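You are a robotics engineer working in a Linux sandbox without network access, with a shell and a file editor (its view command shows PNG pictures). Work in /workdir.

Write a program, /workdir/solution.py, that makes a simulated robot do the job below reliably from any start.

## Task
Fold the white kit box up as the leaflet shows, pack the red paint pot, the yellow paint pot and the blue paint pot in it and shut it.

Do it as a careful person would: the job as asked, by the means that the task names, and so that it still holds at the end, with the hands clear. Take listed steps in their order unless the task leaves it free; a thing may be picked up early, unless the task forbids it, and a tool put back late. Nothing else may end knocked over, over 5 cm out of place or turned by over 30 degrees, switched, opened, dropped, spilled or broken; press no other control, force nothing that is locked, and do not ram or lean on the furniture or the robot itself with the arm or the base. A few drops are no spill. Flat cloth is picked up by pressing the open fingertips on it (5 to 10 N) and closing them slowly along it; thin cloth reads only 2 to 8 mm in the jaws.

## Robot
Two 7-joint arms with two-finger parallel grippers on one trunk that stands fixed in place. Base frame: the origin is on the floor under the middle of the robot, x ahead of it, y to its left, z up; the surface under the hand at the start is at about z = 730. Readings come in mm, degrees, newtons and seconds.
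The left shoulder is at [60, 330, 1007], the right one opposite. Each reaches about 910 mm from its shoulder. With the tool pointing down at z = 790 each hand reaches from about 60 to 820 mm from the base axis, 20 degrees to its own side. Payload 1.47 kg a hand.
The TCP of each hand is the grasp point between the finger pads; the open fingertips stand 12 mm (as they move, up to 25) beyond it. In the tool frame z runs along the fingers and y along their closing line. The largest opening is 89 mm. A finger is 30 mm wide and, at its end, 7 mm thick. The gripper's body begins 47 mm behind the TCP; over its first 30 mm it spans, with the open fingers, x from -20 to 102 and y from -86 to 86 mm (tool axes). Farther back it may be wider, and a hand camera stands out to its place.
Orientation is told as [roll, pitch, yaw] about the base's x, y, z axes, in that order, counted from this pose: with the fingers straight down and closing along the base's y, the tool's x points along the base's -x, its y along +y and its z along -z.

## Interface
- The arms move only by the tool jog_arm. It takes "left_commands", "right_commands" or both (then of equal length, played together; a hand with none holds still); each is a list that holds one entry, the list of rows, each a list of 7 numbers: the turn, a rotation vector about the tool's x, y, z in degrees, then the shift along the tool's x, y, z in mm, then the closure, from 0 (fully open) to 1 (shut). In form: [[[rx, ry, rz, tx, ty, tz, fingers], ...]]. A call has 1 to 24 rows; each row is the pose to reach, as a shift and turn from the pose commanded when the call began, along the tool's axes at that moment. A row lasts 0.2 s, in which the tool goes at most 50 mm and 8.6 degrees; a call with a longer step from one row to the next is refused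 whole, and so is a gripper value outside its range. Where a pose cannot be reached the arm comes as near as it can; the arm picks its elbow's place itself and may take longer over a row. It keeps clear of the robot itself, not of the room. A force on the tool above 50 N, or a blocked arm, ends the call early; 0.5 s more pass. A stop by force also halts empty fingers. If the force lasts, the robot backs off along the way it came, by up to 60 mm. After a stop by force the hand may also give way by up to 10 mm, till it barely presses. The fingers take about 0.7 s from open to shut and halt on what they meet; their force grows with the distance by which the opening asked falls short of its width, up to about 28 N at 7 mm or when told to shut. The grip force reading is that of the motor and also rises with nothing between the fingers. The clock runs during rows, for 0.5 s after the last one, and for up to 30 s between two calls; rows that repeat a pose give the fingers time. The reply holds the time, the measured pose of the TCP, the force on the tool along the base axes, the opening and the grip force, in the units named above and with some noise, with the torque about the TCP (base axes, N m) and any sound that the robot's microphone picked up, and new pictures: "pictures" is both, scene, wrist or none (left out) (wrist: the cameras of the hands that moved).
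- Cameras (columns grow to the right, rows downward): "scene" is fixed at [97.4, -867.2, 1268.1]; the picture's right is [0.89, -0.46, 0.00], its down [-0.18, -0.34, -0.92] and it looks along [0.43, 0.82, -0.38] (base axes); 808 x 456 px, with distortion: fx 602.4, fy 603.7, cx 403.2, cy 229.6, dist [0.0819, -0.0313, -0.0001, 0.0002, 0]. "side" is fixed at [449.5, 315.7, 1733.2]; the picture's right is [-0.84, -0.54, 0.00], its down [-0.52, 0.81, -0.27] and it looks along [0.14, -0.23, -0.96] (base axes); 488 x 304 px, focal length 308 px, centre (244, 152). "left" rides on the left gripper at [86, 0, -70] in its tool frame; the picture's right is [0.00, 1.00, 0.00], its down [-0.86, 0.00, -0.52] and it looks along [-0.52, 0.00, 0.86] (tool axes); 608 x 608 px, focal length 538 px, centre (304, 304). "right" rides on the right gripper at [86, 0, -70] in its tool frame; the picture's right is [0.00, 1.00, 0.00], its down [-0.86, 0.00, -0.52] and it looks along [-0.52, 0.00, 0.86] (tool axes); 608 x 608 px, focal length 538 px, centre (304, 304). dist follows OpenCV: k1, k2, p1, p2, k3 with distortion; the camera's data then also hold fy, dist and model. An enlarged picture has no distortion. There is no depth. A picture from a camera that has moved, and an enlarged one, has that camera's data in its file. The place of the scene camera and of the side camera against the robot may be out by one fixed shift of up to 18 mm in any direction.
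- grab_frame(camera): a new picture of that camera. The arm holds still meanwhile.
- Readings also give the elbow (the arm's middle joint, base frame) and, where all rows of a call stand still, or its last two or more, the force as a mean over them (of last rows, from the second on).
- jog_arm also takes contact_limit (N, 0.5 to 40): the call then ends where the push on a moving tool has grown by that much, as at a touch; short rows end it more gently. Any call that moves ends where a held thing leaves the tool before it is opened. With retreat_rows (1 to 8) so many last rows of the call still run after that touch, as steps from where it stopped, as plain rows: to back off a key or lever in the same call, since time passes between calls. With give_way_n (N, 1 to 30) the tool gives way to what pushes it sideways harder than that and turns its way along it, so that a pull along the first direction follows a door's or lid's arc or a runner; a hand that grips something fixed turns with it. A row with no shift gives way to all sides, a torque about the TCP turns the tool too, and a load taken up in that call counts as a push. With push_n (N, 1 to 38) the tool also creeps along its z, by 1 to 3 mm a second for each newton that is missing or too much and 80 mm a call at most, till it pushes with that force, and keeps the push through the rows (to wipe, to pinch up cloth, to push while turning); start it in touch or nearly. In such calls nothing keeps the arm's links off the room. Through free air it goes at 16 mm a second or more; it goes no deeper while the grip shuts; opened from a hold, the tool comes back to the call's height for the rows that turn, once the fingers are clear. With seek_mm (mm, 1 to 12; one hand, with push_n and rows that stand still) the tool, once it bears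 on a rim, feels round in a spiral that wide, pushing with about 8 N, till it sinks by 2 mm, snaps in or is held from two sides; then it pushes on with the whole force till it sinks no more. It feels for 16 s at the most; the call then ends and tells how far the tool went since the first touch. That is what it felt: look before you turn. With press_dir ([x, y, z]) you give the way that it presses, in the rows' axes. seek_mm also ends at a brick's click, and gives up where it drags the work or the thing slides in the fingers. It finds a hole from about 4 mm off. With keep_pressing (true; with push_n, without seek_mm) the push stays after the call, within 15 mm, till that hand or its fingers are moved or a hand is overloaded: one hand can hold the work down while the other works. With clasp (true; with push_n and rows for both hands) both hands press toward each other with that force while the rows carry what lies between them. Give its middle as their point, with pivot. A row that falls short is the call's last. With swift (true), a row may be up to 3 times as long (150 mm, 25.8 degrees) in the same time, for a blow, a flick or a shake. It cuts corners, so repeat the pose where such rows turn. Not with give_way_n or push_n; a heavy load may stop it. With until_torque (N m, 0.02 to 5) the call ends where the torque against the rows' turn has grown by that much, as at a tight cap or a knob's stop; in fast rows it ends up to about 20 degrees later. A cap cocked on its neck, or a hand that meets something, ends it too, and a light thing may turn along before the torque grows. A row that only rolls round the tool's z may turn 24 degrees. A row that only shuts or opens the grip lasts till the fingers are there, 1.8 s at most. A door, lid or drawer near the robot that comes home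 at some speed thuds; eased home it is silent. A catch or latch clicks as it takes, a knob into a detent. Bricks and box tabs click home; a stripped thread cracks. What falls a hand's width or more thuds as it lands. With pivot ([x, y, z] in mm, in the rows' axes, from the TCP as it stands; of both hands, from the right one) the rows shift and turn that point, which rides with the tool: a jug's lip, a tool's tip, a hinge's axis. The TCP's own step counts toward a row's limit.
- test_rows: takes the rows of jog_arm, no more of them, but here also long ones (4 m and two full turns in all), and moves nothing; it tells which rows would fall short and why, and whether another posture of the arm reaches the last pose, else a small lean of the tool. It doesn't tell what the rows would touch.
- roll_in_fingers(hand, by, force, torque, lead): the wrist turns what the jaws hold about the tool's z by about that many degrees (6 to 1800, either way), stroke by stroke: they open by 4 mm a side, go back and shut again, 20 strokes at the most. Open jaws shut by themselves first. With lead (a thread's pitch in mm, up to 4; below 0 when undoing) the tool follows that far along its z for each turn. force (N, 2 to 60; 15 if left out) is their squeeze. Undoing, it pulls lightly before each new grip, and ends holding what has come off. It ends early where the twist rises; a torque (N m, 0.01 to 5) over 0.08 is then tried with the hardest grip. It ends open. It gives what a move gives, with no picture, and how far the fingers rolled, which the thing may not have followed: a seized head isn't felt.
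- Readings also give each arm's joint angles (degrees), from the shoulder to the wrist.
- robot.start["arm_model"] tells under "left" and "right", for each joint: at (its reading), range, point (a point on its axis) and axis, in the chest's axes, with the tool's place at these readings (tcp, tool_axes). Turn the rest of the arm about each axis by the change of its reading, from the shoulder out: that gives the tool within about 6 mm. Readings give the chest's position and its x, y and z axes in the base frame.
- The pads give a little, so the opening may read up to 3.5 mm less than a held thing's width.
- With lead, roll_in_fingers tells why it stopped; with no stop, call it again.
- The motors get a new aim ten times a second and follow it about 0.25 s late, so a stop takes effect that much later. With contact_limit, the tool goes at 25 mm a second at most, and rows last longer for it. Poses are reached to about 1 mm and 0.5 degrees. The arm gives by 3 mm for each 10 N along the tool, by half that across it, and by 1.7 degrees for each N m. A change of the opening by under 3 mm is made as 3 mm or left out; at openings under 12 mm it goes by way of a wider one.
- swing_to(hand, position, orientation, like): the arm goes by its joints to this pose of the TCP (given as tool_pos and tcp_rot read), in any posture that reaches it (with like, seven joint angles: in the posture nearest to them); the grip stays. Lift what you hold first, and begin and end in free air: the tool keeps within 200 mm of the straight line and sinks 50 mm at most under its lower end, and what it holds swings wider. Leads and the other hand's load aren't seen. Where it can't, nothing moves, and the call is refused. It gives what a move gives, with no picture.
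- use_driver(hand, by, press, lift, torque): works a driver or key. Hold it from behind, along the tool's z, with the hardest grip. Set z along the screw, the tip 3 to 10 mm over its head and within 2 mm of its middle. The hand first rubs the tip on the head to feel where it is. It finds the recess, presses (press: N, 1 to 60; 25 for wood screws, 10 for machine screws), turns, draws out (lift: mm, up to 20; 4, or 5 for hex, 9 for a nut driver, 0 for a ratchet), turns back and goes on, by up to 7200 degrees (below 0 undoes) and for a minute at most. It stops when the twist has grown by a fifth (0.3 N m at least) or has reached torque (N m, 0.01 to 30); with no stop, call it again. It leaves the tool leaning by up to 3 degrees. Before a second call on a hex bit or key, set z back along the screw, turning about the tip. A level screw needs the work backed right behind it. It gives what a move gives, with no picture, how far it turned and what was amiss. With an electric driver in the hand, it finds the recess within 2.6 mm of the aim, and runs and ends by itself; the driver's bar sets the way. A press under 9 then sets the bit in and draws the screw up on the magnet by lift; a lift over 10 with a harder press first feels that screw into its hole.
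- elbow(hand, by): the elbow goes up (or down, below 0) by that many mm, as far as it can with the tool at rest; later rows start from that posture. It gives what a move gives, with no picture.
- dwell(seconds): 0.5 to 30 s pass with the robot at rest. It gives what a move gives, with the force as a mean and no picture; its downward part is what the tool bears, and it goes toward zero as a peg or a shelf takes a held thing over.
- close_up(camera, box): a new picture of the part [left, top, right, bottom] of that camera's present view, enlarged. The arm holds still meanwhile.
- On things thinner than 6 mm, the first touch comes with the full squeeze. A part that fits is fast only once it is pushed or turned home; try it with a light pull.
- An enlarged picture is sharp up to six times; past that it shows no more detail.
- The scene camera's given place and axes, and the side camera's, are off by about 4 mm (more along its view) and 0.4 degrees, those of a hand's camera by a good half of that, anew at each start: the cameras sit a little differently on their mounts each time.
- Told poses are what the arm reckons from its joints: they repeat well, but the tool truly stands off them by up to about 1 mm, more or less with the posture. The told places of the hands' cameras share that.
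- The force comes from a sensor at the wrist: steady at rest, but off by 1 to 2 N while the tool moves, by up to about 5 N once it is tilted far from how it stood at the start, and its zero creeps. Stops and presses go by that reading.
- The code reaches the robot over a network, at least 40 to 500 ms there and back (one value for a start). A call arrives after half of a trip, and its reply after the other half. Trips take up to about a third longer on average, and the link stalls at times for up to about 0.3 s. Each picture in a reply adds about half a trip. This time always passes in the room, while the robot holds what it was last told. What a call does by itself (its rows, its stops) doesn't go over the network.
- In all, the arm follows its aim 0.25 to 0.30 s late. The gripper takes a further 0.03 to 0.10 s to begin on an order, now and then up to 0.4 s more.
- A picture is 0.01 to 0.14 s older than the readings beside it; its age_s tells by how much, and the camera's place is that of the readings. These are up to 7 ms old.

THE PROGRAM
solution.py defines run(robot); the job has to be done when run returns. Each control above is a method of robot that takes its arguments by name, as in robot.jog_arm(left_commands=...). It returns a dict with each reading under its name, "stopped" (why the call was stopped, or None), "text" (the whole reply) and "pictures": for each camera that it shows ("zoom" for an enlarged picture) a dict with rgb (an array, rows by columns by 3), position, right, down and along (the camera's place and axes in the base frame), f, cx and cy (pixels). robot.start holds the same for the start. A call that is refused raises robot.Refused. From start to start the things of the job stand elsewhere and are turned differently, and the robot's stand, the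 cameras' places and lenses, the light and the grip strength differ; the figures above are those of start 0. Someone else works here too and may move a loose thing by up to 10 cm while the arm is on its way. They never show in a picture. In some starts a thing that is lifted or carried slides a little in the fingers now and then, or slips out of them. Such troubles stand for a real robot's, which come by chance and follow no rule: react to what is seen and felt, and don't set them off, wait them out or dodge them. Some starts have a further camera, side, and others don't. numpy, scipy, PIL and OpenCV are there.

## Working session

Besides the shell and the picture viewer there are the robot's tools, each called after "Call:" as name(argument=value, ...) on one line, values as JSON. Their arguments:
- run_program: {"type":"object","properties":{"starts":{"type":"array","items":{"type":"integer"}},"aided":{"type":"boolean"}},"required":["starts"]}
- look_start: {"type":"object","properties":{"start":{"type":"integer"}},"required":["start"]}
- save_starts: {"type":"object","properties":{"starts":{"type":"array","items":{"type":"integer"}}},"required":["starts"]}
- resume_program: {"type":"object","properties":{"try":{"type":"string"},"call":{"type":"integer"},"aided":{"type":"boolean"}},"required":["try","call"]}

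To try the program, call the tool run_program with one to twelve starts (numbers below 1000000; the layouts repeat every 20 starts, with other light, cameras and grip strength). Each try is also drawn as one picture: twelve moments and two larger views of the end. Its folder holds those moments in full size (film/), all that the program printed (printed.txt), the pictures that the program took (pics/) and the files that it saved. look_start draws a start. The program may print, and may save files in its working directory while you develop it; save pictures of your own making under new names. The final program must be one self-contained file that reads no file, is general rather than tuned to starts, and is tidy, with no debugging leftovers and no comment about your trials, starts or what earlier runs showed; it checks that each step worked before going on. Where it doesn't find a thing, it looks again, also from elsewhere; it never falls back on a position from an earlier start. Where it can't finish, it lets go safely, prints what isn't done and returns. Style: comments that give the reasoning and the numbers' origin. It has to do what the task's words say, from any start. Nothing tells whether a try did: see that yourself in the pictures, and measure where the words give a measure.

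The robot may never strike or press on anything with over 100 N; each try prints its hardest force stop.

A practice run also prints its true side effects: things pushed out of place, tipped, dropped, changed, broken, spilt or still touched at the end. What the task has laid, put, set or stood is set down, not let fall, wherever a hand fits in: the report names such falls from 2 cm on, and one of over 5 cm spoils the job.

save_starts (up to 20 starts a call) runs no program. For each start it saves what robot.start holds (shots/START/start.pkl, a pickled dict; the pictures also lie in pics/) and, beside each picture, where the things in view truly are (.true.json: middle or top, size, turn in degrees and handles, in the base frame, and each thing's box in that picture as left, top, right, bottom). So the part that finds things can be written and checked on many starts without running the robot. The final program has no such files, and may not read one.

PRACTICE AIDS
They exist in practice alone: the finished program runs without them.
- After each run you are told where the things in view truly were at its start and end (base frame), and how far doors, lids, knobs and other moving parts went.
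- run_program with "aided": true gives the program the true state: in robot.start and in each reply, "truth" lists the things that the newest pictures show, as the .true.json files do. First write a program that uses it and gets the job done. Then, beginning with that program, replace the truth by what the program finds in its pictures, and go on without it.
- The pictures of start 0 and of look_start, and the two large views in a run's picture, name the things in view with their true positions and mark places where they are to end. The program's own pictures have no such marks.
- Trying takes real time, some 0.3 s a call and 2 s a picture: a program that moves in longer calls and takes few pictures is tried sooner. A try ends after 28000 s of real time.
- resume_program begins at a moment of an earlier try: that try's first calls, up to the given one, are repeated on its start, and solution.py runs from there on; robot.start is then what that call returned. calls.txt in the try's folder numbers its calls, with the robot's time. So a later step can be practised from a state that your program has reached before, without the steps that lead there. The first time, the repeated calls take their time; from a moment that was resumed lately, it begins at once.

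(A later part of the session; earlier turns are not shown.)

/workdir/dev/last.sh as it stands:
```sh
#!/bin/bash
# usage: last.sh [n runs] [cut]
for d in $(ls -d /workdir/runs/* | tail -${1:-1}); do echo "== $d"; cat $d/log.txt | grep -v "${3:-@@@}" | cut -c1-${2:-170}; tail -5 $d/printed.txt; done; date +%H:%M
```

```bash
cd /workdir; dev/last.sh | sed 's/LS=.*IW=[0-9]*//'
```

```text
== /workdir/runs/034_start6
TRUTH  call 0 ([574.0, 211.0, 731.0], 0.0, 0) 
   lean 0.0
unloaded [-0.1 -0.2 -0.2]
slid [-0.3  0.1  0.1]
TRUTH slid call 10 ([567.0, 117.0, 732.0], 0.0, 0) 
   lean 2.0
   press [0.8 0.4 1.4]
   press [-0.6 -1.3  4. ]
   press [ 0.4  6.6 23.2]
   floor -0.2 [-1.4  0.   3.5]
   load [-0.1  1.5  3.2] [-0.7 -0.1]
   load [1.3 3.9 1. ] [-2.2  0.2]
   load [ 2.1 10.3  0.5] [-5.8  0.2]
   load [ 3.  12.8 -0.1] [-7.3  0.3]
   load [ 2.7 13.2 -0.1] [-8.8  0.9]
   load [ 2.1 13.8 -0.5] [-10.1   1.2]
   prised [-0.1  0.2  0.2] [17.6 22. ]
   load [ 0.7  4.2 -0.4] [-9.2  0.6]
   load [-0.5  7.1 -0.4] [-9.3  0.7]
   arc [-0.2 -0.8  0.3] [14.6 30.6] -8.6
   load [-0.1  1.6  2.8] [-9.7  0. ]
   load [-0.4  4.2  2.8] [-9.8  0.1]
   load [ 1.5 16.   3.3] [-10.5   0.4]
   prised [ 3.1 13.9  5.1] [27.2 24.4]
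   load [ 0.4  2.3 -0.2] [-10.7   0.6]
   load [-0.7  8.8  1.4] [-11.2   1.5]
   arc [-1.2  4.4 -0.2] [13.9 29.7] -10.5
   folded [-0.6  3.1 -0.2] [-15.6  35.9]
TRUTH peek call 46 ([562.0, 110.0, 732.0], -2.0, 0)  LF=103
TRUTH flap call 49 ([562.0, 110.0, 732.0], -2.0, 0)  LF=54
   lean 0.0
   press [ 0.  -0.4  1.9]
   press [-5.5  0.  22.9]
   floor 0.1 [-1.3  0.1  4.1]
   load [9.5 0.8 0.3] [3.4 1.1]
   load [12.4  0.6  1.1] [2.3 0.8]
   load [14.1  0.8  1.2] [1.5 0.3]
   prised [14.5  3.7  2.5] [39.1 24.2]
   load [2.9 0.1 0.5] [0.2 1.7]
   load [7.  0.5 0.6] [0.2 1.4]
   arc [5.8 1.1 0.3] [28.1 28.7] 0.8
   folded [2.4 0.6 3.2] [-32.4  10.1]
TRUTH peek call 72 ([562.0, 112.0, 732.0], -1.0, 0)  RW=168 LF=54
TRUTH wing call 75 ([562.0, 112.0, 732.0], -1.0, 0)  RW=97 LF=54
   lean 18.0
   press [0.  0.6 1.8]
   press [ 2.7 -0.4 23.6]
   press [ 5.7  0.  22.8]
   floor 0.0 [-2.4 -0.7  5. ]
   load [-3.  -0.5  0.3] [-0.8 -0.1]
   load [-13.5   0.5   1. ] [-1.4  0.1]
   prised [-13.4   2.    1.5] [36.9 23.4]
   load [-4.3  0.9  0.7] [-1.6  0.4]
   load [-7.9  0.7  1. ] [-1.6  0.8]
   arc [-4.7 -1.3 -1.3] [25.3 30.5] -1.0
   folded [-1.2 -1.2  3.3] [-34.4  11.2]
TRUTH peek call 98 ([562.0, 110.0, 732.0], -2.0, 0)  LW=166 RW=97 LF=54
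TRUTH wing call 101 ([561.0, 110.0, 732.0], -2.0, 0)  LW=96 RW=97 LF=54
TRUTH done call 105 ([560.0, 109.0, 731.0], -1.0, 0)  LW=96 RW=97 LF=54
TRUTH level call 113 ([561.0, 108.0, 732.0], -1.0, 0)  LID=11 LW=96 RW=96 LF=79
[1.2 0.5 0.2] [-0.4 -1.9  0.4]
TRUTH over call 115 ([560.0, 110.0, 733.0], -1.0, 1)  LID=35 LW=95 RW=96 LF=54
TRUTH rest call 119 ([560.0, 110.0, 731.0], -1.0, 0)  LID=12 LW=95 RW=96 LF=54
[ 1.1 -0.3  2.3] [-0.3 -1.1 -0.2]
TRUTH over call 123 ([561.0, 109.0, 731.0], -1.0, 0) LBE=90 LFE=90 RBE=92 BW=90 FW=90 WT=79 IW=100 LID=65 LW=95 RW=96 LF=54
[0.8 0.1 1.8] [-0.4 -1.  -0.2]
TRUTH ready call 125 ([561.0, 109.0, 731.0], -1.0, 0) LBE=90 LFE=90 RBE=92 BW=90 FW=90 WT=79 IW=100 LID=64 LW=95 RW=96 LF=54
(66, 70, 32, 2) [0.  1.  0.8] [ 0.2 -2.8  0.4]
TRUTH peek call 127 ([560.0, 109.0, 731.0], -1.0, 0) LBE=90 LFE=90 RBE=92 BW=90 FW=90 WT=79 IW=100 LID=66 LW=95 RW=96 LF=70
(67, 90, 30, 5) [0.1 2.2 0. ] [ 0.3 -3.8  1.1]
TRUTH peek call 129 ([560.0, 110.0, 731.0], -2.0, 0)  LID=69 LW=95 RW=96 LF=87
(69, 110, 28, 6) [-0.5  3.2 -0.2] [ 0.3 -4.2  1. ]
TRUTH peek call 131 ([560.0, 111.0, 731.0], -1.0, 0) LBE=90 LFE=90 RBE=92 BW=89 FW=90 WT=79 IW=100 LID=71 LW=95 RW=96 LF=102
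(76, 110, 28, 6) [-0.2  3.  -0.2] [-0.2 -4.2  0.8]
TRUTH peek call 133 ([560.0, 110.0, 731.0], -2.0, 0) LBE=90 LFE=90 RBE=92 BW=89 FW=90 WT=79 IW=100 LID=78 LW=95 RW=96 LF=98
(79, 108, 27, 6) [ 0.   3.  -0.3] [-1.7 -5.4  5.8]
TRUTH peek call 135 ([560.0, 111.0, 731.0], -2.0, 0) LBE=90 LFE=90 RBE=92 BW=89 FW=90 WT=79 IW=100 LID=79 LW=95 RW=96 LF=96
left follows [0.7 2.5 2.4] [-1.4 -5.1  5.4]
TRUTH peek call 137 ([560.0, 111.0, 731.0], -1.0, 0) LBE=90 LFE=90 RBE=92 BW=88 FW=90 WT=79 IW=100 LID=80 LW=95 RW=96 LF=95
right off [0.2 0.7 3. ] [-0.2 -1.   0. ]
TRUTH peek call 139 ([560.0, 107.0, 731.0], -2.0, 0)  LID=82 LW=95 RW=96 LF=92
down [ 0.1 -0.5  8.6] [-0.2 -1.2 -0.1]
TRUTH peek call 142 ([559.0, 109.0, 731.0], -1.0, 0)  LID=94 LW=95 RW=96 LF=85
TRUTH free call 147 ([558.0, 110.0, 731.0], -1.0, 0)  LID=94 LW=95 RW=96 LF=85
TRUTH 10 s call 149 ([558.0, 110.0, 731.0], -1.0, 0)  LID=94 LW=95 RW=96 LF=85
TRUTH 30 s call 151 ([558.0, 110.0, 731.0], -1.0, 0)  LID=94 LW=95 RW=96 LF=85
16:36
```

```bash
cd /workdir && ls dev runs && wc -l dev/*.py
```

```text
dev:
__pycache__
core.py
dbg.py
e.py
e_front.py
e_lid0.py
e_wings.py
fitk.py
geo.py
kin.py
last.sh
lib0.py
m_scene0.png
m_scene1.png
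m_side0.png
m_side1.png
mont.py
rec.py
v.png
vis.py

runs:
002_start7
003_start9
004_start9
005_start9
006_start9
007_start13
008_start13
009_start13
010_start13
011_start13
012_start11
013_start11
014_start11
015_start11
015_start13
015_start2
016_start2
017_start13
017_start2
018_start13
018_start2
018_start6
019_start13
019_start2
019_start6
020_start10
020_start2
020_start6
021_start10
021_start2
021_start6
022_start6
023_start6
024_start6
025_start6
026_start6
027_start6
028_start6
029_start6
030_start6
031_start6
032_start6
033_start6
034_start6
  331 dev/core.py
   48 dev/dbg.py
  110 dev/e.py
   81 dev/e_front.py
   58 dev/e_lid0.py
   35 dev/e_wings.py
   18 dev/fitk.py
   20 dev/geo.py
   17 dev/kin.py
   97 dev/lib0.py
   15 dev/mont.py
    4 dev/rec.py
   16 dev/vis.py
  850 total
```

```bash
cd /workdir && cat dev/core.py
```

```text
import numpy as np
from scipy.spatial.transform import Rotation

TABLE = 730.0
CARD = 2.7
UP = np.array([0.0, 0.0, 1.0])
DOWN_POSE = np.diag([-1.0, 1.0, -1.0])
SHOULDER = {"left": np.array([60.0, 330.0, 1007.0]), "right": np.array([60.0, -330.0, 1007.0])}
OTHER = {"left": "right", "right": "left"}
OPENING = 88.9
HALF_WIDE = 15.3
HALF_THICK = 6.0
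JOINT_SPRINGS = 1e3 * np.array([2500.0, 1200.0, 750.0, 750.0, 2500.0, 2500.0, 2500.0])


class Trouble(Exception):
    """A step has not worked."""


def turn(axis, degrees):
    axis = np.asarray(axis, float)
    return Rotation.from_rotvec(axis / np.linalg.norm(axis) * np.radians(degrees)).as_matrix()


def reach_of_tips(width):
    # parallelogram links 55 mm long: 24.5 shut, 12 open
    return 24.7 - 55.0 + np.sqrt(55.0 ** 2 - (width / 2 - 9.3) ** 2) + 0.6


class Hand:
    def __init__(self, bot, name):
        self.bot, self.name = bot, name
        self.sync()
        self.width = float(np.clip(self.read("width"), 0, OPENING))
        self.unpress = None

    def read(self, what):
        return np.array(self.bot.reply[self.name + "_" + what], float)

    def measured(self):
        return self.read("tool_pos"), Rotation.from_euler("xyz", self.read("tcp_rot"), degrees=True).as_matrix() @ DOWN_POSE

    def sync(self):
        self.pos, self.axes = self.measured()

    def tip(self):
        pos, axes = self.measured()
        return pos + axes[:, 2] * reach_of_tips(self.width)

    def force(self):
        return self.read("wrist_force")

    def spread(self, way, step, turn_step=8.0):
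        poses, pos, axes, width = [], self.pos, self.axes, self.width
        for tip, to_axes, to_width in way:
            to_pos = tip - to_axes[:, 2] * reach_of_tips(to_width)
            vector = Rotation.from_matrix(axes.T @ to_axes).as_rotvec()
            count = max(1, int(np.ceil(max(np.linalg.norm(to_pos - pos) / step, np.degrees(np.linalg.norm(vector)) / turn_step))))
            for share in np.arange(1, count + 1) / count:
                poses.append((pos + (to_pos - pos) * share, axes @ Rotation.from_rotvec(vector * share).as_matrix(), width + (to_width - width) * share))
            pos, axes, width = to_pos, to_axes, to_width
        return poses

    def rows(self, poses):
        return [[[*np.degrees(Rotation.from_matrix(self.axes.T @ axes).as_rotvec()).tolist(),
                  *(self.axes.T @ (pos - self.pos)).tolist(), float(np.clip(1 - width / OPENING, 0, 1))]
                 for pos, axes, width in poses]]

    def go(self, way, step=30.0, settle=0, **options):
        poses = self.spread(way, step)
        poses += poses[-1:] * settle
        clearance(self, poses)
        for first in range(0, len(poses), 24):
            part = poses[first:first + 24]
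            reply = self.bot.call("jog_arm", **{self.name + "_commands": self.rows(part)}, pictures="none", **options)
            self.pos, self.axes, self.width = part[-1]
            record(self)
            if reply["stopped"]:
                self.sync()
                if "contact_limit" in options:
                    return True
                raise Trouble(reply["stopped"])
            if "out of reach" in reply["text"]:
                self.sync()
                raise Trouble([l for l in reply["text"].split("\n") if "out of reach" in l][0])
        return False

    def aim(self):
        return self.pos + self.axes[:, 2] * reach_of_tips(self.width)

    def shift(self, by, step=30.0, **options):
        return self.go([(self.aim() + by, self.axes, self.width)], step, **options)

    def give(self):
        """How far the tip yields to a force (mm/N, base axes): each joint is a spring."""
        model = self.bot.robot_model[self.name]
        rotation, offset, lines = np.eye(3), np.zeros(3), []
        for point, axis, at, now in zip(model["point"], model["axis"], model["at"], self.read("joint angles")):
            point, axis = rotation @ point + offset, rotation @ axis
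            lines.append((point, axis))
            step = turn(axis, now - at)
            rotation, offset = step @ rotation, step @ (offset - point) + point
        tip = rotation @ (model["tcp"] + np.array(model["tool_axes"][2]) * reach_of_tips(self.width)) + offset
        levers = np.array([np.cross(axis, tip - point) for point, axis in lines])
        return levers.T @ (levers / JOINT_SPRINGS[:, None]) + self.axes @ np.diag([0.17, 0.17, 0.3]) @ self.axes.T

    def press(self, wanted):
        """From 4 mm above the card."""
        free = self.force()
        self.unpress = self.aim()
        self.shift(-6.5 * UP, 3.5, settle=1)
        for _ in range(7):
            felt = self.force() - free
            missing = wanted - felt
            log("   press", np.round(felt, 1))
            if abs(missing[2]) < 0.12 * wanted[2] + 0.8 and np.hypot(*missing[:2]) < 2.5:
                break
            self.shift(-self.give() @ missing if felt[2] > 1.5 else -2.5 * UP, 5.0, settle=1)

    def lean_to_reach(self, points, axes):
        for lean in np.arange(0.0, 41.0, 2.0):
            leant = turn(np.cross(UP, SHOULDER[self.name] - points[0]), lean) @ axes
            arms = np.array(points) - 271.5 * leant[:, 2] - SHOULDER[self.name]
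            along = arms @ leant[:, 2]
            if np.hypot(np.sqrt((arms ** 2).sum(1) - along ** 2) - 76.0, along).max() < 625.0:
                break
        log("   lean", lean)
        return leant

    def release(self, lift=70.0):
        self.go([(self.unpress, self.axes, self.width), (self.unpress + 8 * UP, self.axes, self.width)], 5.0)
        self.unpress = None
        self.shift(lift * UP)
        self.sync()


class Bot:
    def __init__(self, robot):
        self.robot, self.reply = robot, robot.start
        self.robot_model = robot.start.get("arm_model") or dev_model()
        self.hands = {name: Hand(self, name) for name in SHOULDER}

    def call(self, what, **arguments):
        self.reply = getattr(self.robot, what)(**arguments)
        note(self.reply)
        return self.reply


class Place:
    """Frame on the table; with side=-1 mirrored."""
    def __init__(self, bot, centre, yaw, side=1):
        self.origin = np.array([centre[0], centre[1], TABLE])
        self.side = side
        self.axes = turn(UP, yaw) @ np.diag([1.0, side, 1.0])
        self.worker = bot.hands["left" if side > 0 else "right"]
        self.holder = bot.hands[OTHER[self.worker.name]]

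    def point(self, u, v, z):
        return self.origin + self.axes @ np.array([u, v, z], float)

    def local(self, point):
        return self.axes.T @ (point - self.origin)

    def tool(self, yaw=0.0, lean_v=0.0, lean_u=0.0):
        return self.axes @ turn([0, 1, 0], lean_u) @ turn([1, 0, 0], -lean_v) @ turn(UP, yaw) @ DOWN_POSE @ np.diag([1.0, self.side, 1.0])


def park(place, yaw=100.0):
    """The worker waits on its own side."""
    hand = place.worker
    here = place.local(hand.aim())
    spot = place.point(-20, 230, 140)
    hand.go([(place.point(here[0], here[1], max(here[2], 95)), hand.axes, hand.width), (spot, hand.lean_to_reach([spot], place.tool(yaw)), 0.0)], 45)


def hold(place, u, v, newtons, brace=np.zeros(3), lean=30.0):
    hand = place.holder
    axes = hand.lean_to_reach([place.point(u, v, 0), place.point(u, v - 20, 90)], place.tool(-180, -lean, -2))
    low = CARD + HALF_WIDE * abs(axes[2, 0]) + HALF_THICK * abs(axes[2, 1])
    hand.go([(place.point(u, v - 20, 100), axes, 0.0)], 45)
    hand.go([(place.point(u, v, 60), axes, 0.0), (place.point(u, v, low + 4), axes, 0.0)], 20, settle=1)
    hand.press(min(newtons, 29.0 / np.linalg.norm(hand.give() @ UP)) * UP + brace)


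class Flap:
    """Works a flat flap."""
    def __init__(self, hand, hinge, out, length, axes):
        self.hand, self.hinge, self.out, self.length = hand, hinge, out, length
        self.across = np.cross(UP, out)
        self.axes = turn(self.across, -1.2) @ turn(out, 1.2) @ axes
        self.nose = HALF_WIDE if abs(axes[:, 0] @ out) > 0.7 else HALF_THICK

    def at(self, a, z, bias=0.0):
        return self.hinge + self.out * (a + self.nose) + UP * z + bias, self.axes, 0.0

    def where(self):
        tip = self.hand.tip() - self.hinge
        return tip @ self.out - self.nose, tip[2]

    def felt(self):
        return self.hand.force() - self.free

    def probe(self):
        a = self.length - 2 * self.nose - 8
        self.hand.go([self.at(a, 90)], 45)
        self.hand.go([self.at(a, 30), self.at(a, 8)], 20, settle=1)
        self.free = self.hand.force()
        self.hand.go([self.at(a, 0.5)], 4, settle=1)
        self.floor = self.where()[1] - CARD
        log("   floor", self.floor, self.felt())
        self.hand.go([self.at(a, 8), self.at(self.length + 7, 8)], 20)

    def load(self, edge, z, newtons):
        hand = self.hand
        hand.go([self.at(edge + 7, z)], 4.0, settle=1)
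        z -= max(0.0, self.where()[1] - z - 0.8)
        hand.go([self.at(edge + 7, z), self.at(edge - 1.5, z)], 4.0, settle=1)
        for _ in range(7):
            felt = self.felt()
            log("   load", felt, np.array(self.where()) - [self.length, 0])
            missing = newtons - felt @ self.out
            if missing < 1.8:
                return self.where()[0], hand.aim() - hand.tip()
            if felt @ self.out < 2.0:
                hand.shift(-3.0 * self.out, settle=1)
            else:
                hand.shift(-hand.give() @ (1.1 * missing * self.out - (felt @ self.across) * self.across), 3.0, settle=1)
        raise Trouble("no edge")


def raise_flap(hand, hinge, out, length, axes, angle, radius, seconds, aside=np.zeros(3)):
    flap = Flap(hand, hinge, out, length, axes)
    at = flap.at
    flap.probe()
    floor, edge = flap.floor, length
    for preload in (15, 17, 19):
        flap.hinge = hinge
        edge, bias = flap.load(edge, floor - 0.6, preload)
        give = hand.give()
        hand.go([at(edge - length * (1 - np.cos(t)), floor + length * np.sin(t), bias - give @ (preload * (np.cos(t) - 1) * out + (preload * np.sin(t) - min(15 * t, 5.0)) * UP))
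                 for t in np.radians(np.linspace(0, 34, 8)[1:])])
        log("   prised", flap.felt(), np.array(flap.where()))
        hand.go([at(edge + 8, 0.4 * length), at(edge + 8, 5, aside)], 10)
        flap.hinge = hinge + aside
        edge, bias = flap.load(edge - 1, floor + 1, preload - 7)
        begin = np.radians(6)
        shift = edge - length * np.cos(1.6 * begin)
        hand.go([at(shift + length * np.cos(t), floor + 1 + length * (np.sin(t) - np.sin(begin)), bias) for t in np.linspace(begin, np.radians(50), 9)[1:]], settle=1)
        log("   arc", flap.felt(), np.array(flap.where()), shift)
        if flap.felt() @ out > 2.0:
            break
        hand.go([at(edge + 9, flap.where()[1] + 3), at(edge + 9, 4)], 15)
    else:
        raise Trouble("flap slips")
    half = CARD / 2
    def on(t):
        t = np.radians(t)
        bias = -give @ (3.5 * (np.sin(t) * out - np.cos(t) * UP))
        if t < np.pi / 2:
            return at(shift + length * np.cos(t) + half * np.sin(t), min(radius, length * np.sin(t) - 7), bias)
        return at(shift + radius * np.cos(t) + half * np.sin(t), half + radius * np.sin(t) - half * np.cos(t), bias)
    hand.go([on(t) for t in np.linspace(60, angle, 12)], settle=1)
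    log("   folded", flap.felt(), np.array(flap.where()))
    if PEEK: PEEK()
    hand.bot.call('dwell', seconds=seconds)
    hand.go([on(t) for t in np.linspace(angle, 70, 6)[1:]] + [at(shift + length * 0.6, 95)], 25)


def fold_side(place, sign):
    out = sign * place.axes[:, 0]
    park(place)
    hold(place, -30 if sign > 0 else 10, -55, 33, -7 * out)
    raise_flap(place.worker, place.point(sign * 96.5, 5, 0), out, 53, place.tool(0), 146, 42, 8, 35 * place.axes[:, 1])
    park(place)
    place.holder.release()


def fold_ear(place, sign, angle, seconds):
    hand = place.worker
    axes = hand.lean_to_reach([place.point(sign * 135, 125, 30), place.point(sign * 75, 40, 30)], place.tool(25))
    corners = np.array([(x * a, y * b, -h) for a, b, heights in ((HALF_WIDE, HALF_THICK, (0, 20)), (8, 12.5, (8.5, 20)))
                        for h in heights for x in (1, -1) for y in (1, -1)]) @ axes.T
    def on(t, clear=0.0):
        t = np.radians(t)
        along, normal = place.axes @ [-sign * np.sin(t), np.cos(t), 0], place.axes @ [sign * np.cos(t), np.sin(t), 0]
        return place.point(sign * 99.5, 83.2, 30) + 38 * along + normal * (CARD / 2 + clear - (corners @ normal).min()), axes, 0.0
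    first = on(-5, 14)[0]
    hand.go([(first + 60 * UP, axes, 0.0), (first, axes, 0.0)], 30)
    free = hand.force()
    hand.go([on(t, -1.0) for t in np.linspace(0, angle, 18)], 25)
    hand.bot.call("dwell", seconds=seconds)
    log("   ear", hand.force() - free, place.local(hand.tip()))
    if PEEK: PEEK(place.point(sign*90,80,30))
    back = [on(t) for t in np.linspace(angle, 80, 6)[1:]]
    hand.go(back + [(back[-1][0] + 60 * UP, axes, 0.0)], 25)


def raise_front(place):
    hand, length = place.worker, 111.5
    flap = Flap(hand, place.point(0, 86.5, 0), place.axes[:, 1], length, place.tool(90))
    at = flap.at
    flap.probe()
    floor = flap.floor
    edge, bias = flap.load(length, floor + 0.2, 8.0)
    shift = edge - length
    for a, b in ((0, 15), (15, 30), (30, 50), (50, 70)):
        hand.go([at(shift + (length - min(t / 10, 3)) * np.cos(np.radians(t)), floor + (length - min(t / 10, 3)) * np.sin(np.radians(t)), bias * np.cos(np.radians(t)) - UP * 3 * np.sin(np.radians(t)))
                 for t in np.linspace(a, b, 7)[1:]], settle=1)
        log("   front", b, flap.felt(), np.array(flap.where()))
        if PEEK: PEEK(place.point(0,130,40))
    hand.go([at(length, 100), at(length + 15, 130)], 15)
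    if PEEK: PEEK(place.point(0,130,40))


def slide(place, spot, axes, to_centre, by_yaw):
    """Pinch a wall and slide the blank."""
    hand = place.worker
    hand.go([(spot + 80 * UP, axes, 40.0)], 45)
    hand.go([(spot, axes, 40.0)], 20)
    hand.go([(spot, axes, 0.0)], 4, settle=4)
    log("   pinch", hand.read("width"), hand.force())
    centre, way = place.origin[:2], []
    count = int((np.linalg.norm(to_centre - centre) + 4.0 * abs(by_yaw)) / 16) + 1
    for share in np.arange(1, count + 1) / count:
        rotation = turn(UP, share * by_yaw)
        way.append((np.append(centre + share * (to_centre - centre), TABLE) + rotation @ (spot - place.origin), rotation @ axes, 0.0))
    hand.go(way)
    log("   slid", hand.force())
    spot, axes, _ = way[-1]
    hand.go([(spot, axes, 40.0)], 4, settle=3)
    hand.go([(spot + 80 * UP, axes, 40.0)], 30)
```

```bash
cd /workdir && cat dev/dbg.py && cat dev/last.sh
```

```text
import sys, numpy as np
np.set_printoptions(suppress=True,precision=1)
sys.path.insert(0,'/workdir/dev')
_log=open('log.txt','w')
def log(*a): print(*[round(float(x),1) if isinstance(x,float) else x for x in a],file=_log,flush=True)
_calls=[0]
def note(r):
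    _calls[0]+=1
    for l in r['text'].split('\n'):
        k=l.split(':')[0]
        if not (k in ('time','chest position','chest axes') or k.startswith(('left_','right_')) or 'joints allow' in k or 'as much as was asked' in l or 'of its own' in l): log('  NOTE',l[:200])
SHORT={'left side':'LS','right side':'RS','left back ear':'LBE','left front ear':'LFE','right back ear':'RBE','right front ear':'RFE','back wall':'BW','front wall':'FW','wall top':'WT','inner wall':'IW','lid':'LID','left lid wing':'LW','right lid wing':'RW','lid flap':'LF'}
def truth(r,tag=''):
    T={t['name']:t for t in r.get('truth',[])}
    s=' '.join(f"{v}={T['white kit box '+k]['now']:.0f}" for k,v in SHORT.items() if 'white kit box '+k in T and abs(T['white kit box '+k]['now'])>0.5)
    bx=T.get('white kit box')
    log('TRUTH',tag,'call',_calls[0],(bx['centre'],bx['yaw'],bx['tilt']) if bx else None,s)
    return T
_cams={}
def zoom(bot,P,tag='',half=130,cam='scene'):
    from vis import project
    if cam not in _cams:
        pics=bot.robot.start.get('pictures') or {}
        _cams[cam]=pics[cam] if cam in pics else bot.robot.grab_frame(camera=cam)['pictures'][cam]
        if cam not in pics: _calls[0]+=1
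    c=_cams[cam]
    q=project(c,P); H,W=c['rgb'].shape[:2]; hh=half*H/W
    q=np.clip(q,[half,hh],[W-half,H-hh]); _calls[0]+=1
    return truth(bot.robot.close_up(camera=cam,box=[int(q[0]-half),int(q[1]-hh),int(q[0]+half),int(q[1]+hh)]),tag)
def true_pose(T):
    b=T['white kit box']; c=np.array(b['centre'][:2],float); yaw=b['yaw']
    a,l=T.get('white kit box front wall'),T.get('white kit box lid')
    if a and l and abs(T.get('white kit box back wall',{'now':0})['now'])<1:
        d=np.array(l['pivot'])-np.array(a['pivot']); yaw=np.degrees(np.arctan2(-d[0],d[1]))
    return c,yaw
import pickle
def dev_model(): return pickle.load(open('/workdir/shots/0/start.pkl','rb'))['arm_model']
_rec=open('rec.txt','w')
def record(h):
    print(h.name,*h.aim(),*h.tip(),*h.force(),*h.read('joint angles'),h.width,file=_rec,flush=True)
PEEK=None
LAY={(642,188):(0,450,215),(494,240):(1,300,150),(459,167):(2,250,170),(551,110):(3,400,120),(626,142):(4,400,120),(480,170):(5,300,185),(645,262):(6,450,215),(541,184):(7,350,170),(495,72):(8,250,125),(519,236):(9,300,185),(460,92):(10,300,100),(514,169):(11,350,175),(476,37):(12,300,80),(438,122):(13,300,100),(524,119):(14,350,100),(594,122):(15,400,100),(511,281):(16,350,280),(600,121):(17,450,100),(546,56):(18,350,80),(550,205):(19,400,150)}
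def layout(c): return LAY[min(LAY,key=lambda k:np.hypot(k[0]-c[0],k[1]-c[1]))]
_SPH=np.array([(0,0,10,16),(0,0,-20,20),(0,25,-42,26),(0,-25,-42,26),(0,15,-72,38),(0,-15,-72,38),(-10,0,-105,48),(0,0,-150,48),(0,0,-200,50),(0,0,-247,55),(95,0,-80,30),(70,0,-110,16),(48,0,-130,16)],float)
def clearance(hand,poses):
    o=hand.bot.hands[OTHER[hand.name]]; op,oa=o.measured(); Q=op+_SPH[:,:3]@oa.T
    best=min((np.linalg.norm((p+_SPH[:,:3]@a.T)[:,None]-Q[None],axis=2)-_SPH[:,3][:,None]-_SPH[:,3][None]).min() for p,a,w in poses)
    if best<25: log('  CLOSE',hand.name,best,'call',_calls[0]+1)
#!/bin/bash
# usage: last.sh [n runs] [cut]
for d in $(ls -d /workdir/runs/* | tail -${1:-1}); do echo "== $d"; cat $d/log.txt | grep -v "${3:-@@@}" | cut -c1-${2:-170}; tail -5 $d/printed.txt; done; date +%H:%M
```

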